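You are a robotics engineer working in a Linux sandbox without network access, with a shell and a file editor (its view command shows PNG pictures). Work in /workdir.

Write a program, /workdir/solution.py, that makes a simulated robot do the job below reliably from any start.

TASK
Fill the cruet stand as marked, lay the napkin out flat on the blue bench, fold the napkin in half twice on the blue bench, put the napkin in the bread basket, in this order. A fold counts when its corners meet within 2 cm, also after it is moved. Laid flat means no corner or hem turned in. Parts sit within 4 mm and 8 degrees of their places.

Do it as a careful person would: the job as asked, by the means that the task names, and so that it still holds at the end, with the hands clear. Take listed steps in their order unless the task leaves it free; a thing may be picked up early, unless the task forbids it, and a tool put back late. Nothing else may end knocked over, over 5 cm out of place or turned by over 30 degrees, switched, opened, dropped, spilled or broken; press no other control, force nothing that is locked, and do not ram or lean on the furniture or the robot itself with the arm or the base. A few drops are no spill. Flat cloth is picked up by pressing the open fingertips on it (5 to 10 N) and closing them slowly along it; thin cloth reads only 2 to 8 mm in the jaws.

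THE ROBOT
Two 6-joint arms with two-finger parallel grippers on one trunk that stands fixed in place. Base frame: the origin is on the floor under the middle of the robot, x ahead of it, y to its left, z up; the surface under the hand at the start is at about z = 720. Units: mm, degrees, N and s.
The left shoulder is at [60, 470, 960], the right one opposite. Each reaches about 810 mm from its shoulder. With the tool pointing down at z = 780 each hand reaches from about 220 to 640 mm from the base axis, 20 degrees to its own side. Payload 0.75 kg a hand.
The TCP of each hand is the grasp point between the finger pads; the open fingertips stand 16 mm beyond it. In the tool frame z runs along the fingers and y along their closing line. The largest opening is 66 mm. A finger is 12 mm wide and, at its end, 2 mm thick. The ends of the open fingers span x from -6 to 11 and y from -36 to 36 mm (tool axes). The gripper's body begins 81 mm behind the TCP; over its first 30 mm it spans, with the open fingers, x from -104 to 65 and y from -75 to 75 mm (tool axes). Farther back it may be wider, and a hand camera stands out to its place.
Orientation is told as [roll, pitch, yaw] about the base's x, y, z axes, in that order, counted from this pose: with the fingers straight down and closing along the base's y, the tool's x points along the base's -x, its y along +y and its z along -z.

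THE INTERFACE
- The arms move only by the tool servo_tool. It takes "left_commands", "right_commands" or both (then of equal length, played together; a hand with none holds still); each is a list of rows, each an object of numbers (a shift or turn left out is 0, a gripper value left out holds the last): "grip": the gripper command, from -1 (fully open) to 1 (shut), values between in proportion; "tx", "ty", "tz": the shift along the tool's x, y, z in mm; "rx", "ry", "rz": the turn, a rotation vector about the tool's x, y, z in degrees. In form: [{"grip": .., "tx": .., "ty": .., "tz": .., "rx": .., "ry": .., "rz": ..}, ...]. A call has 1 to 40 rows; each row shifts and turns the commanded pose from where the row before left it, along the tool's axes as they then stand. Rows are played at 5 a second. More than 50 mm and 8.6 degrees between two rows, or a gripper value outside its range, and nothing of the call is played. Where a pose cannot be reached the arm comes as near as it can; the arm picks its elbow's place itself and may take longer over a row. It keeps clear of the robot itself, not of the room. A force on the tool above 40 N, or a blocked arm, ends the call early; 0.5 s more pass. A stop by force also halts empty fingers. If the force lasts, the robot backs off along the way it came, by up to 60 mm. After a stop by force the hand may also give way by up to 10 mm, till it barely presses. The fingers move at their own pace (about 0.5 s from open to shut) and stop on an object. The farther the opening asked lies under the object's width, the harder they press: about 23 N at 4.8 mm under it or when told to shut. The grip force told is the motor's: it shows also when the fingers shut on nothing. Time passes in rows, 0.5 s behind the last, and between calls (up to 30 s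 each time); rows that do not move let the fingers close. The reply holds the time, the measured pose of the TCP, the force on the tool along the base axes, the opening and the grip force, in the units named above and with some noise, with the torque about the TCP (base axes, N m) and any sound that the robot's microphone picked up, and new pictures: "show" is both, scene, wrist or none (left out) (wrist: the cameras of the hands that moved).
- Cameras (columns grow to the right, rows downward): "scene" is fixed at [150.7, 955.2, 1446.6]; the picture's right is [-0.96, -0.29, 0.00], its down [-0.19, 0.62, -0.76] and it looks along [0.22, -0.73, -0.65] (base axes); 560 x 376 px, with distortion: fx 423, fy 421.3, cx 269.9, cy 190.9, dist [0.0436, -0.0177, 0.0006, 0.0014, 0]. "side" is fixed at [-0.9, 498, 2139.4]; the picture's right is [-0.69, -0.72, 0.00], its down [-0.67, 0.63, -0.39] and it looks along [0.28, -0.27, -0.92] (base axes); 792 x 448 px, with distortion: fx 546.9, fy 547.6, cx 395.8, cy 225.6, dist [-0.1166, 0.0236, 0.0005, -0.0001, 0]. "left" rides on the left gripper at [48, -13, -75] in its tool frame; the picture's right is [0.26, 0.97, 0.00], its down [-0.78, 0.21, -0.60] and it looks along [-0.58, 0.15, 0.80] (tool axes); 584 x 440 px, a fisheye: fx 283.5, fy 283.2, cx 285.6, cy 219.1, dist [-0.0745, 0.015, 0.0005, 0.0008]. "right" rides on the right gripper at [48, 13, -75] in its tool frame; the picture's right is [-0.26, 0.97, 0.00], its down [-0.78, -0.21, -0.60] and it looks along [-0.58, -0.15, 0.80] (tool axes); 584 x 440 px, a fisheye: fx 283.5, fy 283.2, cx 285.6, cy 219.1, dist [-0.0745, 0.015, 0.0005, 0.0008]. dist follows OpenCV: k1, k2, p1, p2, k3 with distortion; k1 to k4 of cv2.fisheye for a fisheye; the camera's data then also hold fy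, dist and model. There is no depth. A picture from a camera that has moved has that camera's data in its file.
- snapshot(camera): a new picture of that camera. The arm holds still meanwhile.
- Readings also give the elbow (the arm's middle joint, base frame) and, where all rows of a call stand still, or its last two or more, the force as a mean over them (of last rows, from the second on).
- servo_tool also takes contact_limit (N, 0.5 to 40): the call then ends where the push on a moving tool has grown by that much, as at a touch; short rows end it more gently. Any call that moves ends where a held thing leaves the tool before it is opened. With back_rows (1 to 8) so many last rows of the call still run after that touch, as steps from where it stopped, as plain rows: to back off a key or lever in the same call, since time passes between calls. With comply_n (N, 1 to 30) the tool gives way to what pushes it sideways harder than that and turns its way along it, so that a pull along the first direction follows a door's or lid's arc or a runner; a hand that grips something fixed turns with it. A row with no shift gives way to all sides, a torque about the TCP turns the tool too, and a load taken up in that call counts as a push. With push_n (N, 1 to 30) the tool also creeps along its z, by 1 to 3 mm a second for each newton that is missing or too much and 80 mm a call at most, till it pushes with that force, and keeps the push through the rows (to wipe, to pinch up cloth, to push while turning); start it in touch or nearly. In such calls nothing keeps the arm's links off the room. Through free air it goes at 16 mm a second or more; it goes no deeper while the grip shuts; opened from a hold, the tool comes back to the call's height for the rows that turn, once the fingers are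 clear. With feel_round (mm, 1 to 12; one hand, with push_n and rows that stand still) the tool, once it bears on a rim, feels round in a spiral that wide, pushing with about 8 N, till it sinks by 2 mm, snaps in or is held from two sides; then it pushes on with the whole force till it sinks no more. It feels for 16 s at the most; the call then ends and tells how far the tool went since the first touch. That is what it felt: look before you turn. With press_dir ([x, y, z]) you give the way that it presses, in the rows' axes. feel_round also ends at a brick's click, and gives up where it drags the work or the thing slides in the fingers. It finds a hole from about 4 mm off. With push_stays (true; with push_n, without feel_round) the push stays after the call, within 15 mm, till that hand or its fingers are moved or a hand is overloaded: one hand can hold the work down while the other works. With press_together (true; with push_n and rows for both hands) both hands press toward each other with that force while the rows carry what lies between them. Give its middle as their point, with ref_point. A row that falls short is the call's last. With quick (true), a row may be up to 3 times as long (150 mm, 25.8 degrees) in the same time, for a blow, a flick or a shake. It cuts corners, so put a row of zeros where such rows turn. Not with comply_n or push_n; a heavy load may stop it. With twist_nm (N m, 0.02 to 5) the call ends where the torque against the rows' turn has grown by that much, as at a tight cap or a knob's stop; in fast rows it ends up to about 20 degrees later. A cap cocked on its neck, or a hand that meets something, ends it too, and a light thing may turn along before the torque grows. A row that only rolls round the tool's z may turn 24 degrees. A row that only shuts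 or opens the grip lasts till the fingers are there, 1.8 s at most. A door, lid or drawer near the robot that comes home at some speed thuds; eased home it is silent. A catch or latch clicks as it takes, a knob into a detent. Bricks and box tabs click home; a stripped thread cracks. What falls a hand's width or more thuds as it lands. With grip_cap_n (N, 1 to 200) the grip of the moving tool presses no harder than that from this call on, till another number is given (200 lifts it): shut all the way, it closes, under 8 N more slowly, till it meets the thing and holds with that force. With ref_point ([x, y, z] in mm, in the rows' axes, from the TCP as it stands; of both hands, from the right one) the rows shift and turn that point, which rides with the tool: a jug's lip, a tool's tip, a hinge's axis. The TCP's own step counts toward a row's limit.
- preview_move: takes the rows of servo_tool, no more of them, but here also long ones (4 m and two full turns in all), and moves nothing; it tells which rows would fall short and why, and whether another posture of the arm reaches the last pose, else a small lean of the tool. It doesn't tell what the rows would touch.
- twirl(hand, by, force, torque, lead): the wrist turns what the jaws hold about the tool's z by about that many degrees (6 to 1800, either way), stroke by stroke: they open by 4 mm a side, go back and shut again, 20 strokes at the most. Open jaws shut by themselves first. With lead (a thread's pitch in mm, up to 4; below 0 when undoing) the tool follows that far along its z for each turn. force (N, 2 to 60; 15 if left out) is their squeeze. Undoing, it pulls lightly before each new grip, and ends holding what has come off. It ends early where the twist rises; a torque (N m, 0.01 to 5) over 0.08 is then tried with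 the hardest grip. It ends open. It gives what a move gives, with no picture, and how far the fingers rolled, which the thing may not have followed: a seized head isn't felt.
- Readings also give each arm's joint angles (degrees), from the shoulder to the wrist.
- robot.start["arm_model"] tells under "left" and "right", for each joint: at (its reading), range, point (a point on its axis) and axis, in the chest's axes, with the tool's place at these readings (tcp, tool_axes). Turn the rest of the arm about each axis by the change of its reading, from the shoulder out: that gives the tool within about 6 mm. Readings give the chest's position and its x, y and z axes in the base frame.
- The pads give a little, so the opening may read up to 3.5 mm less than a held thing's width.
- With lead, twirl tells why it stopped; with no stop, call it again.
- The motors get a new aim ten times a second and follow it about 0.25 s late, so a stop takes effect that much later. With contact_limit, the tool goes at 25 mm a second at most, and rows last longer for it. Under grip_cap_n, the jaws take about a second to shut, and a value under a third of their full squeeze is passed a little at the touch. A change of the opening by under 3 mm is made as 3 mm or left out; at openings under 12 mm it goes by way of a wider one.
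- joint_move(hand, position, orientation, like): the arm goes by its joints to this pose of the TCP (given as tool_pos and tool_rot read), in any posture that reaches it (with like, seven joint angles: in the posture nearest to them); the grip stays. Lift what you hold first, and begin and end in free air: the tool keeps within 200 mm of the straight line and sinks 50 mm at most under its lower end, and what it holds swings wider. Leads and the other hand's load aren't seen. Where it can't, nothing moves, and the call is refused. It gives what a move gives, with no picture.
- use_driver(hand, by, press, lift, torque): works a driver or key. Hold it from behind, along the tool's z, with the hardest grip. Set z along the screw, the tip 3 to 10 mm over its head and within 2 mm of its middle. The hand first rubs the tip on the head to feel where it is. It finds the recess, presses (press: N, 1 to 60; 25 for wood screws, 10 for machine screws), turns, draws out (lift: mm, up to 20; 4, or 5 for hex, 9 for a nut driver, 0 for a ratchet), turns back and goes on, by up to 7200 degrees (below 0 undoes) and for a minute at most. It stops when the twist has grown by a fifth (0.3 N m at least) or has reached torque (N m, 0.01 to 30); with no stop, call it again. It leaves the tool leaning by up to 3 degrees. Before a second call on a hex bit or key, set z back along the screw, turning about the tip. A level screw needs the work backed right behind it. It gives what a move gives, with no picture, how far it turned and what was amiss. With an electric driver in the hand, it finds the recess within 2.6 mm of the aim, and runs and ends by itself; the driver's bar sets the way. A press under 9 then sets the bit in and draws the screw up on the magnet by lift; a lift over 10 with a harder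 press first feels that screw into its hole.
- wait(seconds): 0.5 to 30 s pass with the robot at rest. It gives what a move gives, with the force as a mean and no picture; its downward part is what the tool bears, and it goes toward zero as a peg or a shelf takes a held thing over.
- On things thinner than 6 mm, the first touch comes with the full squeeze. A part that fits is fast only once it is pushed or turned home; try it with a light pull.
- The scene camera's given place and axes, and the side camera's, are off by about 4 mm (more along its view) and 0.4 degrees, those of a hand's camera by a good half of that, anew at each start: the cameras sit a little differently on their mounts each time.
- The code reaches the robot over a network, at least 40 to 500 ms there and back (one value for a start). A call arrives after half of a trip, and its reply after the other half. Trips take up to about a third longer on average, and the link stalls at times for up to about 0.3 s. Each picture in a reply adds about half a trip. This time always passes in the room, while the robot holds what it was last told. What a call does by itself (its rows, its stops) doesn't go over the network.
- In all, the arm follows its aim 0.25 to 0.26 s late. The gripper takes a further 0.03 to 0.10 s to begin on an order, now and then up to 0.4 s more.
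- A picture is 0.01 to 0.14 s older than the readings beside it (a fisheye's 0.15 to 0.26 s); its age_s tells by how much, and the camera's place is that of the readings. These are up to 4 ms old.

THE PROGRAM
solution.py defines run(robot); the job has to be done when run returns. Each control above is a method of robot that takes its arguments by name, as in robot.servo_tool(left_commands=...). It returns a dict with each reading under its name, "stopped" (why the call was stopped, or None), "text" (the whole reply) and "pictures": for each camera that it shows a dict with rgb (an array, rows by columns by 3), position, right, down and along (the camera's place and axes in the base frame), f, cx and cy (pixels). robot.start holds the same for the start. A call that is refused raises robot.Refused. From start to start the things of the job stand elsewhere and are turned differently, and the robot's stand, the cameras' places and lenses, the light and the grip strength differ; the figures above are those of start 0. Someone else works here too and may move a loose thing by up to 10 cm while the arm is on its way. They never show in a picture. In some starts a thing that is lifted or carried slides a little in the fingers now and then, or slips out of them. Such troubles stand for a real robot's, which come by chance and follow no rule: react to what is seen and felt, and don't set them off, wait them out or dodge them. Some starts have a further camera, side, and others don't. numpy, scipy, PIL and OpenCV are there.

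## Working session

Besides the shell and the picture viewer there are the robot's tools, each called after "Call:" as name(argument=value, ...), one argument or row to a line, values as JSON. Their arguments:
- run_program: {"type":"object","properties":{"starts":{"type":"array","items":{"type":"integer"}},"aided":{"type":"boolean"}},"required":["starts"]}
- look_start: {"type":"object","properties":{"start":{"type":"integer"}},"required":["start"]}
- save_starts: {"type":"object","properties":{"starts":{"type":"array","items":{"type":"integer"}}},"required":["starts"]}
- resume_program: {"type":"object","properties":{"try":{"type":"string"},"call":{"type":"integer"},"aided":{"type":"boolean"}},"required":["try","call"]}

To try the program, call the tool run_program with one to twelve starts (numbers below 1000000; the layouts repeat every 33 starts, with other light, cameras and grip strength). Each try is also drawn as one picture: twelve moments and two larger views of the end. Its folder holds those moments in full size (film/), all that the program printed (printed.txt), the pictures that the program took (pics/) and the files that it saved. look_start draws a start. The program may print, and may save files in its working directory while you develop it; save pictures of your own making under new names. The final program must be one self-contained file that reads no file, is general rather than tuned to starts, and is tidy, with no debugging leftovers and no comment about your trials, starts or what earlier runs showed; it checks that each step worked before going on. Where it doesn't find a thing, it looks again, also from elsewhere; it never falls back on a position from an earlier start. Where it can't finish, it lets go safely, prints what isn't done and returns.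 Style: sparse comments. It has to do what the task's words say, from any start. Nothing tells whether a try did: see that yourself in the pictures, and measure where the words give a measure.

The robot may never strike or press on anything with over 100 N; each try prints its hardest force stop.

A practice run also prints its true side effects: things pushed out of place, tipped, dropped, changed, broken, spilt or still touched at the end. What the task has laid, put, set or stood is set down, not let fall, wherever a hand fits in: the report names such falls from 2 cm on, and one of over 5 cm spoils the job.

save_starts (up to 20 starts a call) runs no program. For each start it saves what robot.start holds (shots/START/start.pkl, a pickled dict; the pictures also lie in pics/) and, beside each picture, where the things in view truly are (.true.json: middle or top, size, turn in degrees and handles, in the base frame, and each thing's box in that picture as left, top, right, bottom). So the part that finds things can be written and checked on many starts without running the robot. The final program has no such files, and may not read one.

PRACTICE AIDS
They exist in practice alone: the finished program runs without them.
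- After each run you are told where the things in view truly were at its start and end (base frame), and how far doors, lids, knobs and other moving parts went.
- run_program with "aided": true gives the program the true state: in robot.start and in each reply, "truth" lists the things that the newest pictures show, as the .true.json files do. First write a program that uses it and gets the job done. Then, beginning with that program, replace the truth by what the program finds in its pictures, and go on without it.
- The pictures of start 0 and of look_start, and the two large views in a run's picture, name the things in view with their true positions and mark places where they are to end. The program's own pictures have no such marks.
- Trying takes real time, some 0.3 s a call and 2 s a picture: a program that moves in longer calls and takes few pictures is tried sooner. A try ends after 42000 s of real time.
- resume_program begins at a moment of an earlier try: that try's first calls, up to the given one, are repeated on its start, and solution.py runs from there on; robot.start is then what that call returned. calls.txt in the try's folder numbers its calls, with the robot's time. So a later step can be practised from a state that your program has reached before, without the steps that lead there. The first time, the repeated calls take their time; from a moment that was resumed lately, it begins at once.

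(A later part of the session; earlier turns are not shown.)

```bash
cd /workdir/dev; cat parts/10_base.py parts/20_stand.py parts/30_room.py
```

```text
"""Fills the cruet stand, spreads the napkin, folds it twice and lays it in the bread basket."""
import functools
import itertools

import cv2
import numpy as np
from scipy import ndimage
from scipy.optimize import least_squares
from scipy.spatial import cKDTree
from scipy.spatial.transform import Rotation

BENCH_Z = 720.0
UP = np.array([0.0, 0.0, 1.0])
SOFTNESS = np.array([0.33, 0.2, 0.15, 0.4, 0.4, 0.4])  # degrees a newton metre
TOOL_DOWN = np.diag([-1.0, 1.0, -1.0])


class Unfinished(Exception):
    pass


# ---------------------------------------------------------------- geometry

def turn(vector):
    return Rotation.from_rotvec(np.radians(vector)).as_matrix()


def turn_of(matrix):
    return np.degrees(Rotation.from_matrix(matrix).as_rotvec())


def about_z(angle):
    c, s = np.cos(np.radians(angle)), np.sin(np.radians(angle))
    return np.array([[c, -s, 0], [s, c, 0], [0, 0, 1.0]])


def about_y(angle):
    c, s = np.cos(np.radians(angle)), np.sin(np.radians(angle))
    return np.array([[c, 0, s], [0, 1.0, 0], [-s, 0, c]])


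def tool_axes(angles):
    roll, pitch, yaw = angles
    c, s = np.cos(np.radians(roll)), np.sin(np.radians(roll))
    return about_z(yaw) @ about_y(pitch) @ np.array([[1.0, 0, 0], [0, c, -s], [0, s, c]]) @ TOOL_DOWN


def tool_angles(axes):
    return Rotation.from_matrix(axes @ TOOL_DOWN).as_euler("xyz", degrees=True)


def wrap(angle):
    return (angle + 180) % 360 - 180


def norm(vector):
    return np.linalg.norm(vector, axis=-1)


def unit(vector):
    vector = np.asarray(vector, float)
    return vector / (norm(vector)[..., None] + 1e-12)


def heading(vector):
    return np.degrees(np.arctan2(vector[1], vector[0]))


def toward(angle):
    return np.array([np.cos(np.radians(angle)), np.sin(np.radians(angle))])


def at_height(points, z):
    points = np.asarray(points, float)[..., :2]
    return np.concatenate([points, np.full(points.shape[:-1] + (1,), z)], -1)


def raised(pose, height):
    return np.asarray(pose, float) + [0, 0, height, 0, 0, 0]


# ---------------------------------------------------------------- cameras

class View:
    """A picture with its camera's pose; a hand's picture follows that arm's calibration."""

    def __init__(self, picture, arm=None):
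        self.rgb = np.asarray(picture["rgb"])
        self.focal = np.array([picture["f"], picture.get("fy", picture["f"])], float)
        self.middle = np.array([picture["cx"], picture["cy"]], float)
        self.dist = np.array(picture.get("dist", np.zeros(5)), float)
        self.fisheye = picture.get("model") == "fisheye"
        axes = np.array([picture["right"], picture["down"], picture["along"]], float).T
        self.told = np.array(picture["position"], float), Rotation.from_matrix(axes).as_matrix()
        self.arm = arm
        self.position, self.axes = self.told
        if arm:
            self.joints, self.width = arm.joints.copy(), arm.width
            self.told_tool = arm.forward(self.joints)
            self.update()

    def pose_with(self, errors):
        p0, r0 = self.told_tool
        p1, r1 = self.arm.frame(self.joints, errors)
        return (p1 + r1 @ (r0.T @ (self.told[0] - p0) + errors[6:9]),
                r1 @ turn(errors[9:12]) @ r0.T @ self.told[1])

    def update(self):
        if self.arm:
            self.position, self.axes = self.pose_with(self.arm.errors)
            self.tool = self.arm.frame(self.joints)
        return self

    def project(self, points, pose=None):
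        position, axes = pose or (self.position, self.axes)
        local = (np.asarray(points, float) - position) @ axes
        xy, z, k = local[..., :2], local[..., 2:], self.dist
        if self.fisheye:
            radius = norm(xy)[..., None] + 1e-9
            angle = np.minimum(np.arctan2(radius, z), 1.6)
            s = angle ** 2
            flat = xy / radius * angle * (1 + s * (k[0] + s * (k[1] + s * (k[2] + s * k[3]))))
        else:
            xy = np.clip(xy / np.maximum(z, 1), -1.6, 1.6)
            s = np.sum(xy ** 2, -1, keepdims=True)
            flat = (xy * (1 + s * (k[0] + s * (k[1] + s * k[4])))
                    + 2 * xy.prod(-1, keepdims=True) * k[[2, 3]] + (s + 2 * xy ** 2) * k[[3, 2]])
        return flat * self.focal + self.middle

    def rays(self, pixels):
        flat = (np.asarray(pixels, float) - self.middle) / self.focal
        k, seen = self.dist, norm(flat)[..., None] + 1e-9
        true = seen
        for _ in range(8):
            s = true ** 2
            true = seen / (1 + s * (k[0] + s * (k[1] + (s * (k[2] + s * k[3]) if self.fisheye else 0))))
        angle = true if self.fisheye else np.arctan(true)
        return np.concatenate([flat / seen * np.sin(angle), np.cos(angle)], -1) @ self.axes.T

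    def on_plane(self, pixels, z):
        rays = self.rays(pixels)
        return self.position + rays * ((z - self.position[2]) / np.minimum(rays[..., 2:], -1e-3))


def sample(image, pixels, border=0):
    grid = np.asarray(pixels, np.float32)
    shape = grid.shape[:-1]
    count = int(np.prod(shape))
    flat = np.zeros((-(-count // 1024) * 1024, 2), np.float32)
    flat[:count] = grid.reshape(-1, 2)
    values = cv2.remap(image, flat.reshape(-1, 1024, 2), None, cv2.INTER_LINEAR, borderValue=(border,) * 4)
    return values.reshape((-1,) + image.shape[2:])[:count].reshape(shape + image.shape[2:])


def disc(radius):
    return cv2.getStructuringElement(cv2.MORPH_ELLIPSE, (2 * int(radius) + 1,) * 2)


class Grid:
    """A level raster: rows run along x, columns along y."""

    def __init__(self, low, high, step):
        self.low, self.step = np.array(low, float), step
        self.shape = tuple(np.ceil((np.array(high) - self.low) / step).astype(int))
        self.points = self.point(np.stack(np.indices(self.shape), -1))

    def point(self, cell):
        return self.low + np.asarray(cell) * self.step

    def cell(self, point):
        return (np.asarray(point)[..., :2] - self.low) / self.step

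    def read(self, image, points, border=0):
        return sample(image, self.cell(points)[..., ::-1], border)


# ---------------------------------------------------------------- arms

class Arm:
    """Poses are true ones, as [x, y, z, roll, pitch, yaw] with the yaw not wrapped."""

    def __init__(self, start, name):
        self.name, self.side = name, 1 if name == "left" else -1
        model, used = start["arm_model"][name], [0, 1, 3, 4, 5, 6]
        points = np.array(model["point"])[used] + start["chest position"]
        self.shoulder = points[1]
        self.upper, self.fore = norm(points[2] - points[1]), norm(points[4] - points[2])
        self.hand = norm(np.array(model["tcp"]) + start["chest position"] - points[4])
        self.crank = np.degrees(np.arccos(self.fore / self.upper))
        self.limits = np.array(model["range"])[used]
        self.errors = np.zeros(15)  # joint zeros, the camera's shift and turn on its mount, the shoulder's shift
        self.grip = -1.0
        self.read(start)
        self.command = self.joints - self.lag(self.joints)[0]
        self.goal = self.pose()

    def read(self, reply):
        self.force = np.array(reply[self.name + "_force"], float)
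        self.width = reply[self.name + "_grip_width"]
        told = np.array(reply[self.name + "_joint angles"], float)[[0, 1, 3, 4, 5, 6]]
        fine = self.inverse(np.array(reply[self.name + "_tool_pos"]),
                            tool_axes(reply[self.name + "_tool_rot"]), told)[0]
        self.joints = fine if np.abs(fine - told).max() < 0.5 else told

    def forward(self, q):
        base = about_z(-self.side * q[0])
        fore = base @ about_y(q[1] + q[2])
        axes = fore @ about_z(-self.side * q[3]) @ about_y(q[4]) @ about_z(-self.side * q[5])
        elbow = self.shoulder + self.upper * (base @ about_y(q[1] + self.crank))[:, 2]
        return elbow + self.fore * fore[:, 2] + self.hand * axes[:, 2], axes

    def inverse(self, position, axes, near):
        """Joint angles for a pose, and how many degrees the elbow is from being stretched."""
        wrist = position - self.hand * axes[:, 2] - self.shoulder
        span, azimuth = norm(wrist), heading(wrist)
        cosine = (span ** 2 - self.upper ** 2 - self.fore ** 2) / (2 * self.upper * self.fore)
        bend = np.arccos(np.clip(cosine, -1, 1))
        lift = np.degrees(np.arctan2(norm(wrist[:2]), wrist[2])
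                          - np.arctan2(self.fore * np.sin(bend), self.upper + self.fore * np.cos(bend)))
        bend = np.degrees(bend)
        rest = (about_z(azimuth) @ about_y(lift + bend)).T @ axes
        first, last = heading(rest[:, 2]), heading([-rest[2, 0], rest[2, 1]])
        middle = np.degrees(np.arccos(np.clip(rest[2, 2], -1, 1)))
        options = np.array([[-self.side * azimuth, lift - self.crank, bend + self.crank,
                             -self.side * (first + flip), middle * (1 - flip / 90), -self.side * (last + flip)]
                            for flip in (0, 180)])
        options = near + wrap(options - near)
        q = options[np.argmin(np.abs(options - near)[:, 3:].sum(1))]
        return q, bend - 10 if cosine < 1 else -10 - 100 * (cosine - 1)

    def posture(self, pose):
        """The usual joint angles for a pose, with the wrist bent downward and its roll told by the yaw."""
        roll = self.side * (pose[5] - heading(pose[:2] - self.shoulder[:2]))
        q, spare = self.solve(pose, np.array([0, 0, 90, 0, 80, roll]))
        return q, min(spare, q[4] - 12, 100 - abs(q[3]))

    def frame(self, joints=None, errors=None):
        errors = self.errors if errors is None else errors
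        position, axes = self.forward((self.joints if joints is None else joints) + errors[:6])
        return position + errors[12:], axes

    def solve(self, pose, near):
        """The readings at which the tool truly has this pose, and how many degrees the joints have to spare."""
        q, spare = self.inverse(pose[:3] - self.errors[12:], tool_axes(pose[3:]), near + self.errors[:6])
        q = q - self.errors[:6]
        return q, min(spare, (q - self.limits[:, 0]).min(), (self.limits[:, 1] - q).min(), q[2] - self.crank - 10)

    def pose(self):
        position, axes = self.frame()
        angles = tool_angles(axes)
        expected = self.side * (self.joints[5] - self.joints[0])
        angles[2] = expected + wrap(angles[2] - expected)
        return np.r_[position, angles]

    def lag(self, q):
        """How far the soft joints sag from their command, and how far friction lets them trail it."""
        sines = np.sin(np.radians([q[1] + self.crank, q[1] + q[2], q[1] + q[2] + q[4]]))
        elbow = 3.0 * sines[1] + 0.65 * sines[2]
        shoulder = 5.4 * sines[0] + elbow
        return (np.array([0, 0.2 * shoulder, 0.12 * elbow, 0, 0, 0]),
                np.array([0.18, 0.5 + 0.11 * abs(shoulder), 0.45, 0.15, 0.25, 0.18]))

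    def give(self, force):
        """How far a force on the fingers shifts and turns the tool."""
        here, axes = self.frame()
        slopes = np.array([self.frame(self.joints + step)[0] - here for step in np.eye(6)])
        there, bent = self.frame(self.joints + SOFTNESS * (slopes @ force) * 0.0573)
        return np.r_[there - here, wrap(tool_angles(bent) - tool_angles(axes))]

    def drag(self):
        """Where each joint stands in its friction band: 1 when it is being drawn upward, -1 downward."""
        sag, friction = self.lag(self.joints)
        return (self.command + sag - self.joints) / friction

    def assume(self, drag):
        sag, friction = self.lag(self.joints)
        self.command = self.joints - sag + drag * friction

    def rows(self, poses, grips):
        """Servo rows that lead through the poses; with each, its joint command and how the joints then move."""
        q, drag = self.joints, np.clip(self.drag(), -1, 1)
        position, axes = self.forward(self.command)
        rows, states, run = [], [], np.zeros(6)
        for pose, grip in zip(poses, grips):
            step = self.solve(pose, q)[0] - q
            q, drag = q + step, np.clip(drag + step / 0.06, -1, 1)
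            run = np.where(run * step > 0, run, 0) + step
            sag, friction = self.lag(q)
            aim, aim_axes = self.forward(q - sag + drag * friction)
            shift, twist = axes.T @ (aim - position), turn_of(axes.T @ aim_axes)
            shift, twist = shift * min(1, 49.5 / (norm(shift) + 1e-9)), twist * min(1, 8.5 / (norm(twist) + 1e-9))
            position, axes = position + axes @ shift, axes @ turn(twist)
            rows.append(dict(zip(("tx", "ty", "tz", "rx", "ry", "rz", "grip"), map(float, [*shift, *twist, grip]))))
            states.append((self.inverse(position, axes, q)[0], run))
        return rows, states


def grip_for(width):
    return float(np.clip(1 - width / 33.0, -1, 1))


class Rig:
    def __init__(self, robot):
        self.robot = robot
        self.left, self.right = Arm(robot.start, "left"), Arm(robot.start, "right")
        self.arms = [self.left, self.right]
        self.fixed = [name for name in ("side", "scene") if name in robot.start["pictures"]]
        self.rested = True

    def other(self, arm):
        return self.right if arm is self.left else self.left

    def note(self, reply):
        self.reply, self.rested = reply, False
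        for arm in self.arms:
            arm.read(reply)
        return reply["stopped"]

    def play(self, paths, grips=None, pressing=False, **options):
        """Plays equally long lists of poses, one a row; returns why it was stopped, or None."""
        count = len(next(iter(paths.values())))
        size = -(-count // -(-count // 40))
        for first in range(0, count, size):
            commands, states = {}, {}
            for arm, path in paths.items():
                values = np.broadcast_to((grips or {}).get(arm, arm.grip), count)[first:first + size]
                commands[arm.name + "_commands"], states[arm] = arm.rows(path[first:first + size], values)
                arm.grip = float(values[-1])
            stopped = self.note(self.robot.servo_tool(**commands, **options))
            for arm, path in paths.items():
                (arm.command, run), arm.goal = states[arm][-1], np.array(path[first:first + size][-1])
                if stopped:
                    arm.command, arm.goal = arm.joints - arm.lag(arm.joints)[0], arm.pose()
                elif not pressing:
                    known = np.where(np.abs(run) > 1, np.sign(run), 0)
                    arm.assume(np.clip(arm.drag(), np.where(known > 0, 0.8, -1.2), np.where(known < 0, -0.8, 1.2)))
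            if stopped:
                return stopped
        return None

    def move(self, routes, speed=170, grips=None, **options):
        """Moves the arms together along straight lines through their waypoints."""
        routes = {arm: np.vstack([arm.goal, np.atleast_2d(route)]) for arm, route in routes.items()}
        paths = {arm: [] for arm in routes}
        for leg in range(len(next(iter(routes.values()))) - 1):
< truncated lines 346-458 >
...     ring = circle(int(radius * 1.3))
        points.append([x, y, 0] + radius * ring)
        normals.append(-ring)
    wells = sum(map(len, points))
    for axis, sign in itertools.product((0, 1), (1, -1)):
        side = np.zeros((30, 3))
        side[:, 1 - axis] = np.linspace(-0.92, 0.92, 30) * STAND_HALF[1 - axis]
        side[:, axis] = sign * STAND_HALF[axis]
        points.append(side)
        normals.append(np.tile(sign * np.eye(3)[axis], (30, 1)))
    points = np.vstack(points)
    return points, np.vstack(normals), np.arange(len(points)) < wells


def on_stand(stand, points):
    """From the stand's frame, whose origin is the middle of its top, to the base frame."""
    return np.asarray(points, float) @ about_z(stand[2]).T + [stand[0], stand[1], STAND_TOP]


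def stand_pattern(yaw, step):
    reach = int(125 / step)
    local = (np.stack(np.indices((2 * reach + 1,) * 2), -1) - reach) * step @ about_z(yaw)[:2, :2]
    outside = (np.abs(local) - STAND_HALF).max(-1)
    pattern = (outside < 0).astype(np.float32)
    for x, y, radius in WELLS.values():
        pattern[norm(local - [x, y]) < radius] = 0.35
    weight = (outside < 14).astype(np.float32)
    return pattern, weight


def stand_guesses(view, around=None, hidden=None):
    """Likely [x, y, yaw] of the stand in one picture, best first."""
    step = 3.0
    grid = Grid((30, -250), (820, 820), step) if around is None else Grid(around[:2] - 175, around[:2] + 175, step)
    pixels = view.project(at_height(grid.points, STAND_TOP))
    wood = sample(smooth(view) @ np.float32([0.8, 0.5, -0.55]), pixels)
    seen = (sample(blind(view) if hidden is None else hidden, pixels, 1) == 0).astype(np.float32)
    guesses = []
    for yaw in np.arange(0, 360, 6.0) if around is None else around[2] + np.arange(-9, 10, 3):
        pattern, weight = stand_pattern(yaw, step)
        n, f, ff, t, tt, ft = (cv2.matchTemplate(a, b * weight, cv2.TM_CCORR) for a, b in [
            (seen, 1), (wood * seen, 1), (wood ** 2 * seen, 1),
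            (seen, pattern), (seen, pattern ** 2), (wood * seen, pattern)])
        n = np.maximum(n, 1)
        spread = np.maximum(ff - f * f / n, 100 * n) * np.maximum(tt - t * t / n, 0.05 * n)
        score = (ft - f * t / n) / np.sqrt(spread) * np.minimum(1, n / weight.sum() + 0.3)
        cell = np.unravel_index(np.argmax(score), score.shape)
        guesses.append((score[cell], np.r_[grid.point(np.array(cell) + len(pattern) // 2), yaw]))
    guesses.sort(key=lambda guess: -guess[0])
    kept = []
    for score, guess in guesses:
        if score > 0.35 and all(abs(wrap(guess[2] - other[2])) > 30 for other in kept):
            kept.append(guess)
    return kept[:3]


class Sighting:
    """A camera's pose in the stand's frame, fitted to the edges of the stand's top."""

    def __init__(self, view, stand, hidden=None, reaches=(8, 6, 4, 3, 2, 2)):
        self.view = view
        hidden = blind(view) if hidden is None else hidden
        points, normals, in_well = stand_edges()
        image = smooth(view)
        channels = np.where(in_well[:, None], [0.45, 0.55, 0.0], [1.0, 0.2, -0.4])
        position = about_z(-stand[2]) @ (view.position - on_stand(stand, np.zeros(3)))
        axes = about_z(-stand[2]) @ view.axes
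        prior = np.array([80, 80, 80, 40, 40, 40, 4.0])
        fit = np.zeros(7)
        self.count = self.share = 0

        def pose(x):
            return position + x[:3], turn(x[3:6]) @ axes

        for reach in reaches:
            pixels, across = edge_normals(view, points, np.cross(normals, UP), normals, pose(fit))
            found, step = nearest_edges(image, pixels, across, reach, lambda d: np.einsum("nkc,nc->nk", d, channels))
            shown = sample(hidden, pixels, 1) == 0
            good = shown & (step > 3)
            if good.sum() < 40:
                return

            def misfit(x):
                gaps = np.sum((view.project(points[good], pose(x)) - found[good]) * across[good], 1)
                return np.r_[gaps + x[6], x / prior]

            result = least_squares(misfit, fit, loss="cauchy", f_scale=reach / 6, max_nfev=12)
            fit = result.x
        close = np.abs(result.fun[:-7]) < 0.7
        self.count = int(close.sum())
        self.share = min(((close & (in_well[good] == kind)).sum() + 6) / ((shown & (in_well == kind)).sum() + 6)
                         for kind in (True, False))
        self.position, self.axes = pose(fit)
        spread = np.linalg.inv(result.jac.T @ result.jac)[:6, :6] * 0.45 ** 2
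        self.whiten = np.linalg.inv(np.linalg.cholesky(spread + np.diag([0.3] * 3 + [0.06] * 3) ** 2))

    def sure(self, count=55):
        return self.count >= count and self.share > 0.58

    def stand(self):
        """Where the stand is by this picture alone."""
        axes = self.view.axes @ self.axes.T
        middle = self.view.on_plane(self.view.project(np.zeros(3), (self.position, self.axes)), STAND_TOP)
        return np.r_[middle[:2], heading(axes[:, 0])]

    def misfit(self, errors, stand):
        position, axes = self.view.pose_with(errors)
        back = about_z(-stand[2])
        return self.whiten @ np.r_[back @ (position - on_stand(stand, np.zeros(3))) - self.position,
                                   turn_of(back @ axes @ self.axes.T)]


def sight_stand(view, around=None, hidden=None):
    """Looks for the stand near where it was, then anywhere."""
    for guesses in ([lambda: [around], lambda: stand_guesses(view, around, hidden)] if around is not None else []) + [
            lambda: stand_guesses(view, None, hidden)]:
        sightings = [sighting for sighting in (Sighting(view, guess, hidden) for guess in guesses()) if sighting.sure()]
        if sightings:
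            return max(sightings, key=lambda sighting: sighting.count)
    return None


class Calibration:
    """Fits the arms' joint zeros and camera mounts, and the stand's place, to all sightings of the stand."""

    PRIOR = np.array([2, 1, 1, 4, 3, 4, 1.8, 1.8, 1.8, 0.25, 0.25, 0.25, 8, 8, 3])

    def __init__(self, arms):
        self.arms, self.sightings, self.places = arms, [], []

    @property
    def stand(self):
        return self.places[-1] if self.places else None

    def add(self, sighting):
        """Returns whether the stand turned out to have been moved."""
        known = sum(old.view.arm is sighting.view.arm for old, _ in self.sightings)
        seen = sighting.stand()
        limits = (6, 2.5) if known >= 5 else (30, 6) if known >= 2 else (90, 15)
        same = [norm(seen[:2] - place[:2]) < limits[0] and abs(wrap(seen[2] - place[2])) < limits[1]
                for place in self.places]
        moved = not any(same[-1:])
        if moved and len(same) > 1 and same[-2]:
            self.places.pop()
            self.sightings = [entry for entry in self.sightings if entry[1] < len(self.places)]
        elif moved:
            self.places.append(seen)
        self.sightings.append((sighting, len(self.places) - 1))
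        self.solve()
        return moved

    def forget(self, arm):
        self.sightings = [entry for entry in self.sightings if entry[0].view.arm is not arm]
        self.solve()

    def solve(self):
        state = np.r_[np.concatenate([arm.errors for arm in self.arms]), np.ravel(self.places)]
        prior = np.r_[np.tile(self.PRIOR ** -2.0, 2), np.zeros(len(state) - 30)]
        for again in range(3):
            matrix, slope = np.diag(prior + 1e-6), prior * state
            for sighting, place in self.sightings:
                used = np.r_[15 * self.arms.index(sighting.view.arm) + np.arange(15), 30 + 3 * place + np.arange(3)]
                x = state[used]
                misfit = sighting.misfit(x[:15], x[15:])
                if not hasattr(sighting, "slopes") or np.abs(sighting.at - x).max() > 1:
                    sighting.at = x
                    sighting.slopes = np.array([sighting.misfit(y[:15], y[15:]) - misfit
                                                for y in x + 0.01 * np.eye(18)]).T / 0.01
                weight = 1 / (1 + misfit @ misfit / 25) if again or sighting is not self.sightings[-1][0] else 1
                matrix[np.ix_(used, used)] += weight * sighting.slopes.T @ sighting.slopes
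                slope[used] += weight * sighting.slopes.T @ misfit
            state = state - np.linalg.solve(matrix, slope)
        for k, arm in enumerate(self.arms):
            arm.errors = state[15 * k:15 * k + 15]
            arm.goal = arm.pose()
        self.places = list(state[30:].reshape(-1, 3))


# ---------------------------------------------------------------- clearance

TIP = 16.0
TOUCH_Z = BENCH_Z + 3
DECK_EDGE, DECK_TOP = 181.0, 838.0
BASKET_HALF, BASKET_FLOOR, BASKET_RIM = 125.0, BENCH_Z + 6, BENCH_Z + 30


def box_surface(x, y, z, step):
    axes = [np.linspace(a, b, int(abs(b - a) / step) + 2) for a, b in (x, y, z)]
    points = np.stack(np.meshgrid(*axes, indexing="ij"), -1)
    inner = np.zeros(points.shape[:3], bool)
    inner[1:-1, 1:-1, 1:-1] = True
    return points[~inner]


@functools.lru_cache(None)
def hand_shape(side, width):
    """Points on the gripper in the tool frame."""
    parts = [box_surface((-28, 25), (-75, 75), (-97, -72), 14),
             box_surface((25, 65), (-26 * side, 0), (-92, -68), 14),
             box_surface((-117, -40), (-28, 28), (-137, -93), 16),
             box_surface((-40, 25), (-25, 25), (-225, -97), 20)]
    for sign, z in itertools.product((1, -1), np.linspace(-72, TIP, 12)):
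        low, high, thick = (np.interp(z, (-72, -50, -25, 0, TIP), values)
                            for values in ((-28, -24, -17, -8, -6), (28, 28, 20, 13, 11), (24, 22, 15, 8, 3)))
        parts.append([[x, sign * (width / 2 + y), z] for x in np.linspace(low, high, 4) for y in (0, thick)])
    return np.vstack(parts)


def hand_points(arm, pose, width):
    return hand_shape(arm.side, int(width)) @ tool_axes(pose[3:]).T + pose[:3]


def link_points(arm, pose):
    """Points along the middles of the forearm and the upper arm."""
    q = arm.posture(pose)[0] + arm.errors[:6]
    elbow = arm.shoulder + arm.upper * (about_z(-arm.side * q[0]) @ about_y(q[1] + arm.crank))[:, 2]
    wrist = pose[:3] - arm.hand * tool_axes(pose[3:])[:, 2]
    return np.vstack([np.linspace(wrist, elbow, 12), np.linspace(elbow, arm.shoulder, 8)[1:5]])


def outside(*depths):
    """The distance from a solid, given how far a point lies beyond each of its perpendicular bounds."""
    return (np.sqrt(sum(np.maximum(depth, 0) ** 2 for depth in depths))
            + np.minimum(functools.reduce(np.maximum, depths), 0))


def from_post(points, xy, radius, top):
    return outside(norm(points[..., :2] - xy[:2]) - radius, points[..., 2] - top)


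def from_block(points, place, half, top):
    local = np.abs((points[..., :2] - place[:2]) @ about_z(place[2])[:2, :2]) - half
    return outside(local[..., 0], local[..., 1], points[..., 2] - top)


def from_stand(points, stand):
    local = (points - on_stand(stand, np.r_[HANDLE, 0])) @ about_z(stand[2])
    ring = outside(np.abs(local[..., 0]) - 3, norm(local[..., 1:] - [0, HANDLE_TOP - 21 - STAND_TOP]) - 22)
    return np.minimum.reduce([from_block(points, stand, STAND_HALF, STAND_TOP), ring,
                              from_post(points, on_stand(stand, np.r_[HANDLE, 0]), 4, HANDLE_TOP - 20)])


class Room:
    """What is known to stand on and around the bench."""

    def __init__(self, calibration):
        self.calibration = calibration
        self.ledge, self.basket, self.loose, self.seated = None, None, {}, []

    @property
    def stand(self):
        return self.calibration.stand

    def seat(self, cruet):
        return at_height(on_stand(self.stand, cruet.well), WELL_FLOOR)

    def feet(self):
        return {**self.loose, **{cruet: self.seat(cruet) for cruet in self.seated}}

    def hidden(self, view, margin=6, but=None):
        """Where a picture shows fingers or cruets."""
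        mask = blind(view, margin)
        for cruet, foot in self.feet().items():
            for rings in cruet.rings(2) if cruet is not but else ():
                points = rings + foot
                points[:, 2] = np.maximum(points[:, 2], STAND_TOP if cruet in self.seated else 0)
                paint_hull(mask, view, points)
        return mask

    @property
    def front(self):
        return max(self.ledge[0] - 540, DECK_EDGE)

    def before_ledge(self, points):
        return self.ledge[0] + self.ledge[1] * points[..., 1] - points[..., 0]

    def gap(self, points, without=()):
        """How far each point is from the nearest thing, the bench's top aside."""
        x, z = points[..., 0], points[..., 2]
        gaps = [outside(x - DECK_EDGE, z - DECK_TOP, DECK_TOP - 52 - z)]
        if self.ledge:
            gaps.append(self.before_ledge(points) - 4 + 0.6 * np.maximum(z - BENCH_Z - 60, 0))
        if self.basket is not None and "basket" not in without:
            gaps.append(np.maximum(from_block(points, self.basket, BASKET_HALF, BASKET_RIM),
                                   -from_block(points, self.basket, BASKET_HALF - 14, 2000)))
        if "stand" not in without:
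            gaps.append(from_stand(points, self.stand))
        for cruet, foot in self.feet().items():
            if cruet not in without:
                apart = norm(points[..., :2] - foot[:2])
                gaps += [outside(apart - radius, z - foot[2] - top) for radius, top in cruet.steps]
        return np.minimum.reduce(gaps)

    def clearance(self, arm, pose, width, without=()):
        points = hand_points(arm, pose, width)
        body = points[(points - pose[:3]) @ tool_axes(pose[3:])[:, 2] < -25]
        return min(self.gap(points, without).min(), body[:, 2].min() - BENCH_Z,
                   self.gap(link_points(arm, pose), without).min() - 30)


def between_hands(arms, poses, width):
    clouds = [(hand_points(arm, pose, width), link_points(arm, pose)) for arm, pose in zip(arms, poses)]
    return min(cKDTree(a).query(b)[0].min() - 30 * (i + j) - 4
               for (i, a), (j, b) in itertools.product(enumerate(clouds[0]), enumerate(clouds[1])))


def tip_of(pose):
    return pose[:3] + TIP * tool_axes(pose[3:])[:, 2]


def tipped(tip, axes, yaw):
    """The pose with the fingertips at a point, its yaw near the given one."""
    angles = tool_angles(axes)
    angles[2] = yaw + wrap(angles[2] - yaw)
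    return np.r_[tip - TIP * axes[:, 2], angles]


def leaned(arm, pose, spare=5):
    """The pose, leaning outward about the fingertips as far as the reach asks."""
    tip, axes = tip_of(pose), tool_axes(pose[3:])
    hinge = np.cross(unit(np.r_[tip[:2] - arm.shoulder[:2], 0]), UP)
    for tilt in range(0, 46 if tip[2] < BENCH_Z + 60 else 76, 3):
        moved = tipped(tip, turn(tilt * hinge) @ axes, pose[5])
        if in_reach(arm, moved, spare):
            break
    return moved


def leaning(arm, tip, yaw, spare=5):
    return leaned(arm, tipped(tip, tool_axes([0, 0, yaw]), yaw), spare)
```

```bash
cd /workdir/dev; sed -n 300,380p parts/10_base.py; sed -n 1,75p parts/20_stand.py; tail -12 parts/30_room.py
```

```text
class Rig:
    def __init__(self, robot):
        self.robot = robot
        self.left, self.right = Arm(robot.start, "left"), Arm(robot.start, "right")
        self.arms = [self.left, self.right]
        self.fixed = [name for name in ("side", "scene") if name in robot.start["pictures"]]
        self.rested = True

    def other(self, arm):
        return self.right if arm is self.left else self.left

    def note(self, reply):
        self.reply, self.rested = reply, False
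        for arm in self.arms:
            arm.read(reply)
        return reply["stopped"]

    def play(self, paths, grips=None, pressing=False, **options):
        """Plays equally long lists of poses, one a row; returns why it was stopped, or None."""
        count = len(next(iter(paths.values())))
        size = -(-count // -(-count // 40))
        for first in range(0, count, size):
            commands, states = {}, {}
            for arm, path in paths.items():
                values = np.broadcast_to((grips or {}).get(arm, arm.grip), count)[first:first + size]
                commands[arm.name + "_commands"], states[arm] = arm.rows(path[first:first + size], values)
                arm.grip = float(values[-1])
            stopped = self.note(self.robot.servo_tool(**commands, **options))
            for arm, path in paths.items():
                (arm.command, run), arm.goal = states[arm][-1], np.array(path[first:first + size][-1])
                if stopped:
                    arm.command, arm.goal = arm.joints - arm.lag(arm.joints)[0], arm.pose()
                elif not pressing:
                    known = np.where(np.abs(run) > 1, np.sign(run), 0)
                    arm.assume(np.clip(arm.drag(), np.where(known > 0, 0.8, -1.2), np.where(known < 0, -0.8, 1.2)))
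            if stopped:
                return stopped
        return None

    def move(self, routes, speed=170, grips=None, **options):
        """Moves the arms together along straight lines through their waypoints."""
        routes = {arm: np.vstack([arm.goal, np.atleast_2d(route)]) for arm, route in routes.items()}
        paths = {arm: [] for arm in routes}
        for leg in range(len(next(iter(routes.values()))) - 1):
            steps = np.array([route[leg + 1] - route[leg] for route in routes.values()])
            count = int(max(norm(steps[:, :3]).max() / (speed / 5), norm(steps[:, 3:]).max() / 7)) + 1
            for (arm, route), step in zip(routes.items(), steps):
                paths[arm] += [route[leg] + step * (k + 1) / count for k in range(count)]
        return self.play(paths, grips, **options)

    def travel(self, routes, speed=170, grips=None):
        stopped = self.move(routes, speed, grips)
        if stopped:
            raise Unfinished("an arm was stopped on its way: " + stopped)

    def settle(self, arms, within=1.0, tries=4):
        for _ in range(tries):
            off = [arm for arm in arms if norm(arm.pose()[:3] - arm.goal[:3]) > within]
            if not off:
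                break
            self.play({arm: [arm.goal] for arm in off})

    def set_grip(self, grips, rows=2, **options):
        commands = {}
        for arm, grip in grips.items():
            commands[arm.name + "_commands"] = [{"grip": float(g)} for g in np.linspace(arm.grip, grip, rows + 1)[1:]]
            arm.grip = grip
        return self.note(self.robot.servo_tool(**commands, **options))

    def wait(self, seconds):
        self.note(self.robot.wait(seconds=seconds))
        self.rested = True

    def look(self, camera):
        arm = camera if isinstance(camera, Arm) else None
        if arm and not self.rested:
            self.wait(0.5)
        name = arm.name if arm else camera
        return View(self.robot.snapshot(camera=name)["pictures"][name], arm)


# ---------------------------------------------------------------- seeing: edges and masks

def finger_outline(width, sign):
    """Cross-sections of one finger in the tool frame."""
    levels = [(16, -2, 10, 2), (0, -3, 12, 8), (-25, -9, 18, 15), (-50, -15, 27, 22), (-72, -28, 25, 24)]
    return [np.array([[x, sign * (width / 2 + y), z] for x in (x0, x1) for y in (-1, thick)], float)
            for z, x0, x1, thick in levels]


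def paint_hull(mask, view, points):
    pixels = np.clip(view.project(points), -2000, 2000)
    cv2.fillConvexPoly(mask, cv2.convexHull(np.round(pixels).astype(np.int32)), 1)


def blind(view, margin=6):
    """Where a picture shows the hand's own fingers, or nothing."""
    mask = np.zeros(view.rgb.shape[:2], np.uint8)
    if view.arm:
        position, axes = view.tool
        for sign in (1, -1):
            sections = finger_outline(view.width, sign)
            for a, b in zip(sections, sections[1:]):
                steps = np.linspace(a, b, 4)
                for k in range(3):
                    paint_hull(mask, view, steps[k:k + 2].reshape(-1, 3) @ axes.T + position)
        mask[norm(np.stack(np.indices(mask.shape)[::-1], -1) - view.middle) > view.focal[0]] = 1
        mask[int(view.middle[1] + 0.62 * view.focal[1]):] = 1
        mask = cv2.dilate(mask, disc(margin))
    mask[:2] = mask[-2:] = mask[:, :2] = mask[:, -2:] = 1
    return mask


def edge_normals(view, points, tangents, outward, pose=None):
    pixels = view.project(points, pose)
    along = view.project(points + 0.5 * tangents, pose) - pixels
    normals = unit(along[..., ::-1] * [1, -1])
    side = np.sum(normals * (view.project(points + 0.5 * outward, pose) - pixels), -1)
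    return pixels, normals * np.sign(side)[..., None]


def nearest_edges(image, pixels, normals, reach, strength):
    """The strongest step near each pixel along its normal; strength turns colour steps into a number."""
    offsets = np.arange(-reach - 1, reach + 1.01, 0.5)
    values = sample(image, pixels[:, None] + normals[:, None] * offsets[:, None])
    steps, offsets = strength(values[:, :-2] - values[:, 2:]), offsets[1:-1]
    best = np.argmax((steps * np.exp(-0.5 * (offsets / reach) ** 2))[:, 1:-1], 1) + 1
    a, b, c = (steps[np.arange(len(best)), best + k] for k in (-1, 0, 1))
    shift = offsets[best] + 0.5 * np.clip(0.5 * (a - c) / np.minimum(a - 2 * b + c, -1e-6), -1, 1)
    return pixels + normals * shift[:, None], b


def smooth(view, sigma=0.7):
    return cv2.GaussianBlur(view.rgb.astype(np.float32), (0, 0), sigma)


def circle(count):
    angles = np.linspace(0, 2 * np.pi, count, endpoint=False)
    return np.stack([np.cos(angles), np.sin(angles), np.zeros(count)], -1)


# ---------------------------------------------------------------- the cruet stand

STAND_HALF = np.array([85.0, 70.0])
STAND_TOP = BENCH_Z + 26
WELL_FLOOR = BENCH_Z + 8
HANDLE = np.array([0.0, 28.0])
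HANDLE_TOP = BENCH_Z + 156
# The wells as they are marked, with the lettering upright: OLIO, ACETO; SALE, STECCHINI, PEPE.
WELLS = {"oil flask": (-43, 28, 26), "vinegar flask": (43, 28, 26),
         "salt shaker": (-56, -36, 18), "toothpick pot": (0, -36, 18), "pepper shaker": (56, -36, 18)}


def stand_edges():
    """The pose, leaning outward about the fingertips as far as the reach asks."""
    tip, axes = tip_of(pose), tool_axes(pose[3:])
    hinge = np.cross(unit(np.r_[tip[:2] - arm.shoulder[:2], 0]), UP)
    for tilt in range(0, 46 if tip[2] < BENCH_Z + 60 else 76, 3):
        moved = tipped(tip, turn(tilt * hinge) @ axes, pose[5])
        if in_reach(arm, moved, spare):
            break
    return moved


def leaning(arm, tip, yaw, spare=5):
    return leaned(arm, tipped(tip, tool_axes([0, 0, yaw]), yaw), spare)
```

```bash
cd /workdir/dev; cat parts/40_things.py parts/50_survey.py
```

```text
# ---------------------------------------------------------------- seeing the cruets, the ledge and the basket

# Colours are ranges of log(red / green), log(blue / green) and log(green), counted from the bench's colour.
BLUE = ((-0.09, 0.09), (-0.07, 0.1), (-0.9, 0.5))
WOOD = ((0.24, 0.62), (-0.95, -0.28), (-0.7, 0.5))
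CORK = ((0.26, 0.45), (-0.62, -0.33), (-0.15, 0.5))
METAL = ((0.12, 0.28), (-0.26, -0.09), (-0.45, 0.6))
FLASK = ((24.5, 72), (20.5, 82), (15.5, 90), (11.5, 126))


class Cruet:
    """steps: radii and the heights they reach to; wall: how high its outside is a plain cylinder."""

    def __init__(self, name, steps, wall, body, top):
        self.name, self.steps, self.wall, self.body, self.top = name, steps, wall, body, top
        self.radius, self.height = steps[0][0], steps[-1][1]
        self.glass = self.radius
        self.well = np.r_[WELLS[name][:2], 0]

    def rings(self, more=0):
        """Rings around each step, in its own frame."""
        bottoms = [0] + [top for _, top in self.steps]
        return [np.vstack([(radius + more) * circle(12) + z * UP for z in (bottom - more, top + more)])
                for (radius, top), bottom in zip(self.steps, bottoms)]


CRUETS = [Cruet("oil flask", FLASK, 63, ((0.08, 0.28), (-3, -0.42), (-0.7, 0.5)), CORK),
          Cruet("vinegar flask", FLASK, 63, ((0.4, 3), (-0.2, 0.3), (-2.2, -0.4)), CORK),
          Cruet("toothpick pot", ((16.5, 52), (12, 66)), 50, ((-0.6, -0.11), (0.13, 0.6), (-2.2, 0)),
                ((0.3, 0.65), (-0.75, -0.18), (-2.2, -0.25))),
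          Cruet("salt shaker", ((16.5, 64),), 56, METAL, METAL),
          Cruet("pepper shaker", ((16.5, 64),), 56, ((-0.1, 0.17), (-0.12, 0.12), (-2, -0.7)), METAL)]


def tones(view):
    if not hasattr(view, "tones"):
        logs = np.log(smooth(view, 0.6) + 12)
        pixels = view.project(at_height(Grid((220, -500), (700, 700), 10).points, BENCH_Z))
        values = sample(logs, pixels)[sample(blind(view), pixels, 1) == 0]
        blue = values[(values[:, 2] - values[:, 0] > 0.2) & (values[:, 1] > 4)]
        red, green, blue = np.moveaxis(logs - (np.median(blue, 0) if len(blue) else [4.95, 5.1, 5.25]), -1, 0)
        view.tones = np.stack([red - green, blue - green, green], -1).astype(np.float16)
    return view.tones


def likeness(view, colour):
    low, high = np.float32(colour).T
    values = tones(view).astype(np.float32)
    return np.clip(0.5 + np.minimum(values - low, high - values) / np.float32([0.06, 0.08, 0.25]), 0, 1).min(-1)


def upright_scores(cruet, views, feet):
    """How well the colours in the pictures agree with the cruet standing at each of these places."""
    radius, total, count = cruet.radius, 0, 0
    for view in views:
        near = unit(at_height(view.position - feet, 0))
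        side = np.cross(UP, near)
        body = [feet + radius * (0.8 * near + a * side) + z * cruet.wall * UP for z in (0.15, 0.7) for a in (-0.6, 0.6)]
        around = [feet + (radius + 7) * way + z * UP for way, z in ((side, 25), (-side, 25), (near, 0))]
        top = [feet + 5 * way + (cruet.height - 1) * UP for way in (side, -side)]
        pixels = view.project(np.array(body + around + top))
        shown = sample(blind(view), pixels, 1).max(0) == 0
        own, cap = sample(likeness(view, cruet.body), pixels[:7]), sample(likeness(view, cruet.top), pixels[7:])
        weight = shown * np.minimum(1, (450 / norm(view.position - feet)) ** 2)
        total += weight * (own[:4].mean(0) - own[4:].mean(0)) * (0.3 + 0.7 * cap.mean(0))
        count += weight
    return total / (count + 0.1 * np.sqrt(len(views)))


def spot(cruet, views, room, low, high, step=5.0):
    """Where the cruet stands on the bench, or None."""
    feet = at_height(Grid(low, high, step).points, BENCH_Z)
    scores = upright_scores(cruet, views, feet)
    scores *= ((room.before_ledge(feet) > cruet.radius - 8) & (feet[..., 0] > room.front)
               & (from_block(feet, room.stand, STAND_HALF, STAND_TOP) > cruet.radius - 8))
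    best, found = 0.06, None
    for _ in range(3):
        cell = np.unravel_index(np.argmax(scores), scores.shape)
        if scores[cell] > 0.1:
            near = sorted(views, key=lambda view: norm(view.position - feet[cell]))[:7]
            foot, share = fit_cruet(cruet, near, feet[cell])
            if share > 0.5 and scores[cell] * share ** 2 > best:
                best, found = scores[cell] * share ** 2, foot
        scores[norm(feet - feet[cell]) < 30] = 0
    return found


def fit_cruet(cruet, views, foot, reaches=(6, 4, 3, 2)):
    """Fits an upright cruet's place to its outline; also tells what share of that was found."""
    images, masks = [smooth(view, 0.6) for view in views], [blind(view, 3) for view in views]
    heights = np.linspace(3, cruet.wall - 12, 14)
    fit, share = np.zeros(2), 0
    for reach in reaches:
        edges, shown = [], 0
        for view, image, mask in zip(views, images, masks):
            eye = (view.position - foot)[:2] - fit
            graze = np.degrees(np.arccos(min(cruet.glass / norm(eye), 0.9)))
            ways = np.r_[[-graze] * 14, [graze] * 14, np.linspace(-graze, graze, 16)]
            normals = at_height(toward(heading(eye) + ways).T, 0)
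            points = foot + cruet.glass * normals + np.r_[heights, heights, np.zeros(16)][:, None] * UP
            wall = (np.arange(len(ways)) < 28)[:, None]
            pixels, across = edge_normals(view, points + np.r_[fit, 0], np.where(wall, UP, np.cross(UP, normals)),
                                          np.where(wall, normals, normals - UP))
            found, step = nearest_edges(image, pixels, across, reach, norm)
            free = sample(mask, pixels, 1) == 0
            good, shown = free & (step > 4), shown + free.sum()
            edges.append((view, points[good], found[good], across[good]))
        if sum(len(edge[1]) for edge in edges) < 12:
            return foot, 0

        def misfit(x):
            return np.concatenate([np.sum((view.project(points + np.r_[x, 0]) - found) * across, 1)
                                   for view, points, found, across in edges] + [x / 6])

        result = least_squares(misfit, fit, loss="cauchy", f_scale=reach / 4, max_nfev=12)
        fit, share = result.x, (np.abs(result.fun[:-2]) < max(1, reach / 2)).sum() / max(shown, 24)
    return foot + np.r_[fit, 0], share


def from_above(views, grid, z, colour):
    """How like a colour each cell of a level looks, averaged over the pictures that show it, and their number."""
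    total = count = 0
    for view in views:
        pixels = view.project(at_height(grid.points, z))
        shown = sample(blind(view), pixels, 1) == 0
        total, count = total + shown * sample(likeness(view, colour), pixels), count + shown
    return (total / np.maximum(count, 1)).astype(np.float32), count


def find_ledge(views):
    """Where the blue top ends, as x at y = 0 and its slope along y."""
    grid = Grid((560, -400), (860, 600), 2.0)
    blue, count = from_above(views, grid, BENCH_Z, BLUE)
    best = (0, None)
    for slope, x in itertools.product(np.linspace(-0.04, 0.04, 9), np.arange(600, 830, 2.0)):
        ys = grid.points[0, ::4, 1]
        points = np.stack([x + slope * ys + np.array([[-5], [5]]), [ys, ys]], -1)
        near, far = grid.read(blue, points) * (grid.read(np.float32(count > 0), points).min(0) == 1)
        best = max(best, ((near - far).sum(), (x, slope)), key=lambda entry: entry[0])
    return best[1] if best[0] > 20 else None


def find_basket(views, around):
    """The basket's [x, y, yaw], from its rim."""
    grid = Grid(around - 330, around + 330, 2.0)
    wood, count = from_above(views, grid, BASKET_RIM - 3, WOOD)
    seen, best = np.float32(count > 0), (0.8, None)
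    for yaw in np.arange(-44, 45, 2.0):
        local = np.abs((np.stack(np.indices((185, 185)), -1) - 92) * 2.0 @ about_z(yaw)[:2, :2]) - (BASKET_HALF - 40)
        beyond = outside(local[..., 0], local[..., 1]) - 40
        rim, outer = np.float32((beyond < 0) & (beyond > -12)), np.float32((beyond > 0) & (beyond < 12))
        mean = lambda weight: (cv2.matchTemplate(wood, weight, cv2.TM_CCORR)
                               / np.maximum(cv2.matchTemplate(seen, weight, cv2.TM_CCORR), 0.6 * weight.sum()))
        score = 1.5 * (mean(rim) - mean(outer))
        cell = np.unravel_index(np.argmax(score), score.shape)
        best = max(best, (score[cell], np.r_[grid.point(np.array(cell) + 92), yaw]), key=lambda entry: entry[0])
    return best[1]


# ---------------------------------------------------------------- looking around

def camera_on_tool(arm):
    """The hand camera's place, and the middle of its free field of view, in the tool frame."""
    return np.array([48.0, -13.0 * arm.side, -75.0]), unit([-0.2, 0.05 * arm.side, 0.98])


def viewpoint(arm, target, yaw, slant, distance):
    """The pose from which the hand's camera sees the target along a ray that leans toward yaw."""
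    place, ray = camera_on_tool(arm)
    angles = np.array([0.0, 11.5 - slant, yaw])
    return np.r_[np.asarray(target) - tool_axes(angles) @ (place + distance * ray), angles]


def aimed(arm, wrist, target, roll):
    """The pose with the wrist at this point and the camera on the target, rolled about its line of sight."""
    place, axes = camera_on_tool(arm)[0] + [0, 0, arm.hand], TOOL_DOWN
    for _ in range(8):
        line = unit(target - wrist - axes @ place)
        yaw = heading((target - wrist)[:2])
        level = about_z(yaw) @ about_y(11.5 - np.degrees(np.arctan2(line[:2] @ toward(yaw), -line[2])))
        axes = turn(roll * line) @ level @ TOOL_DOWN
    return np.r_[wrist + arm.hand * axes[:, 2], tool_angles(axes)]


def in_reach(arm, poses, spare=8):
    return all(arm.posture(pose)[1] > spare for pose in np.atleast_2d(poses))


class Survey:
    """Finds the things and calibrates the arms on the stand."""

    def __init__(self, rig):
        self.rig, self.calibration = rig, Calibration(rig.arms)
        self.room = Room(self.calibration)

    def parking(self, arm):
        return np.array([380, arm.side * 520, 1080, 0, 0, 0.0])

    def go(self, arm, pose, floor=930):
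        """To a pose high over the bench, rising first where the hand is low."""
        route = [pose]
        if arm.goal[2] < min(floor, pose[2]) - 5:
            route.insert(0, within_reach(arm, raised(arm.goal, min(floor, pose[2]) - arm.goal[2]), 3))
        self.rig.travel({arm: route}, speed=220)

    def park(self, arm):
        self.go(arm, self.parking(arm))

    def see(self, arm, pose):
        self.go(arm, pose)
        return self.rig.look(arm)

    def see_stand(self, view):
        sighting = sight_stand(view, self.room.stand, self.room.hidden(view))
        if sighting:
            self.calibration.add(sighting)
        return sighting

    def find_stand(self):
        left = self.rig.left
        places = [(320, 330), (320, 130), (320, 530), (500, 330), (500, 130), (500, 530)]
        for x, y in ([] if self.room.stand is None else [np.maximum(self.room.stand[:2], (300, 0))]) + places:
            view = self.see(left, within_reach(left, viewpoint(left, [x, y, STAND_TOP], 0, 11.5 + (x - 320) / 12, 400)))
            if self.see_stand(view):
                return view
        raise Unfinished("the cruet stand was not found")

    def calibrate(self, arm, poses, wanted):
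        """Sees the stand in several postures."""
        views, seen = [], 0
        for pose in poses:
            if seen < wanted and in_reach(arm, pose, 8):
                views.append(self.see(arm, pose))
                seen += self.see_stand(views[-1]) is not None
        if seen < 4:
            raise Unfinished("the %s hand could not see the cruet stand" % arm.name)
        return views

    def middle(self):
        return on_stand(self.calibration.stand, np.zeros(3))

    def near_poses(self, arm):
        for yaw, slant, distance in [(80, 30, 300), (140, 15, 280), (20, 0, 270), (-60, 35, 320), (-120, 25, 300),
                                     (-170, 35, 380), (-90, 5, 270), (-30, 20, 300), (40, 20, 300)]:
            options = [viewpoint(arm, self.middle(), yaw, slant + more, distance + farther)
                       for farther in range(0, 301, 30) for more in (0, 8, 16, 24, -10)]
            yield from [pose for pose in options if in_reach(arm, pose, 15) and pose[2] > 915 and pose[0] > 215][:1]

    def far_poses(self, arm):
        for azimuth, radius, z, roll in [(62, 540, 1130, 0), (68, 560, 1080, 40), (52, 560, 1090, 30),
                                         (45, 550, 1080, -25), (55, 500, 1170, -45), (66, 560, 1070, -30),
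                                         (66, 500, 1200, 20), (56, 570, 1060, 0), (60, 530, 1140, 45)]:
            wrist = np.r_[arm.shoulder[:2] + radius * toward(azimuth), z]
            yield aimed(arm, wrist, self.middle(), roll)

    def overview(self, arm, target):
        line = target[:2] - arm.shoulder[:2]
        radius = np.clip(norm(line) - 200, 220, 510)
        wrist = arm.shoulder + np.r_[radius * unit(line), min(330, np.sqrt(580 ** 2 - radius ** 2))]
        return aimed(arm, wrist, at_height(target[:2] - 50 * unit(line), BENCH_Z), 0)

    def sweep(self, shift=0):
        """Pictures of the bench around the stand."""
        left, views = self.rig.left, []
        for x, across, yaw in [(400, 160, 30), (560, 130, 0), (620, -130, -15), (450, -170, -45)]:
            target = [x - shift / 2, self.room.stand[1] + across + np.sign(across) * shift, BENCH_Z]
            pose = viewpoint(left, target, yaw + shift / 4, 28, 400)
            views.append(self.see(left, within_reach(left, np.r_[max(pose[0], 290), pose[1:]])))
        return views

    def see_basket(self):
        right, room = self.rig.right, self.room
        views = []
        for target in ([] if room.basket is None else [room.basket[:2]]) + [
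                np.array([x, room.stand[1] + across]) for x, across in ((380, -580), (420, -440), (360, -720))]:
            views.append(self.see(right, self.overview(right, target)))
            found = find_basket(views[-2:], target)
            if found is not None:
                room.basket = found
                return views
        raise Unfinished("the bread basket was not found")

    def begin(self):
        """Calibrates both arms and finds the stand, the ledge and the basket; returns the left hand's pictures."""
        (left, right), room = self.rig.arms, self.room
        self.park(right)
        views = [self.find_stand()]
        views += self.calibrate(left, self.near_poses(left), 7)
        for _ in range(3):
            places = len(self.calibration.places)
            self.park(left)
            self.calibrate(right, self.far_poses(right), 6)
            self.park(right)
            views.append(self.find_stand())
            if len(self.calibration.places) == places:
                break
            self.calibration.forget(right)
        views = [view.update() for view in views]
        for shift in (0, 80):
            views += self.sweep(shift)
            room.ledge = room.ledge or find_ledge(views[-4:] + self.see_basket())
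            if room.ledge:
                self.park(right)
                return views
        raise Unfinished("the end of the bench was not found")


def within_reach(arm, pose, spare=10):
    """The pose, drawn toward the shoulder as far as needed."""
    inward = np.r_[unit(arm.shoulder[:2] - pose[:2]), np.zeros(4)]
    for back in range(0, 300, 10):
        if in_reach(arm, pose + back * inward, spare):
            return pose + back * inward
    return pose
```

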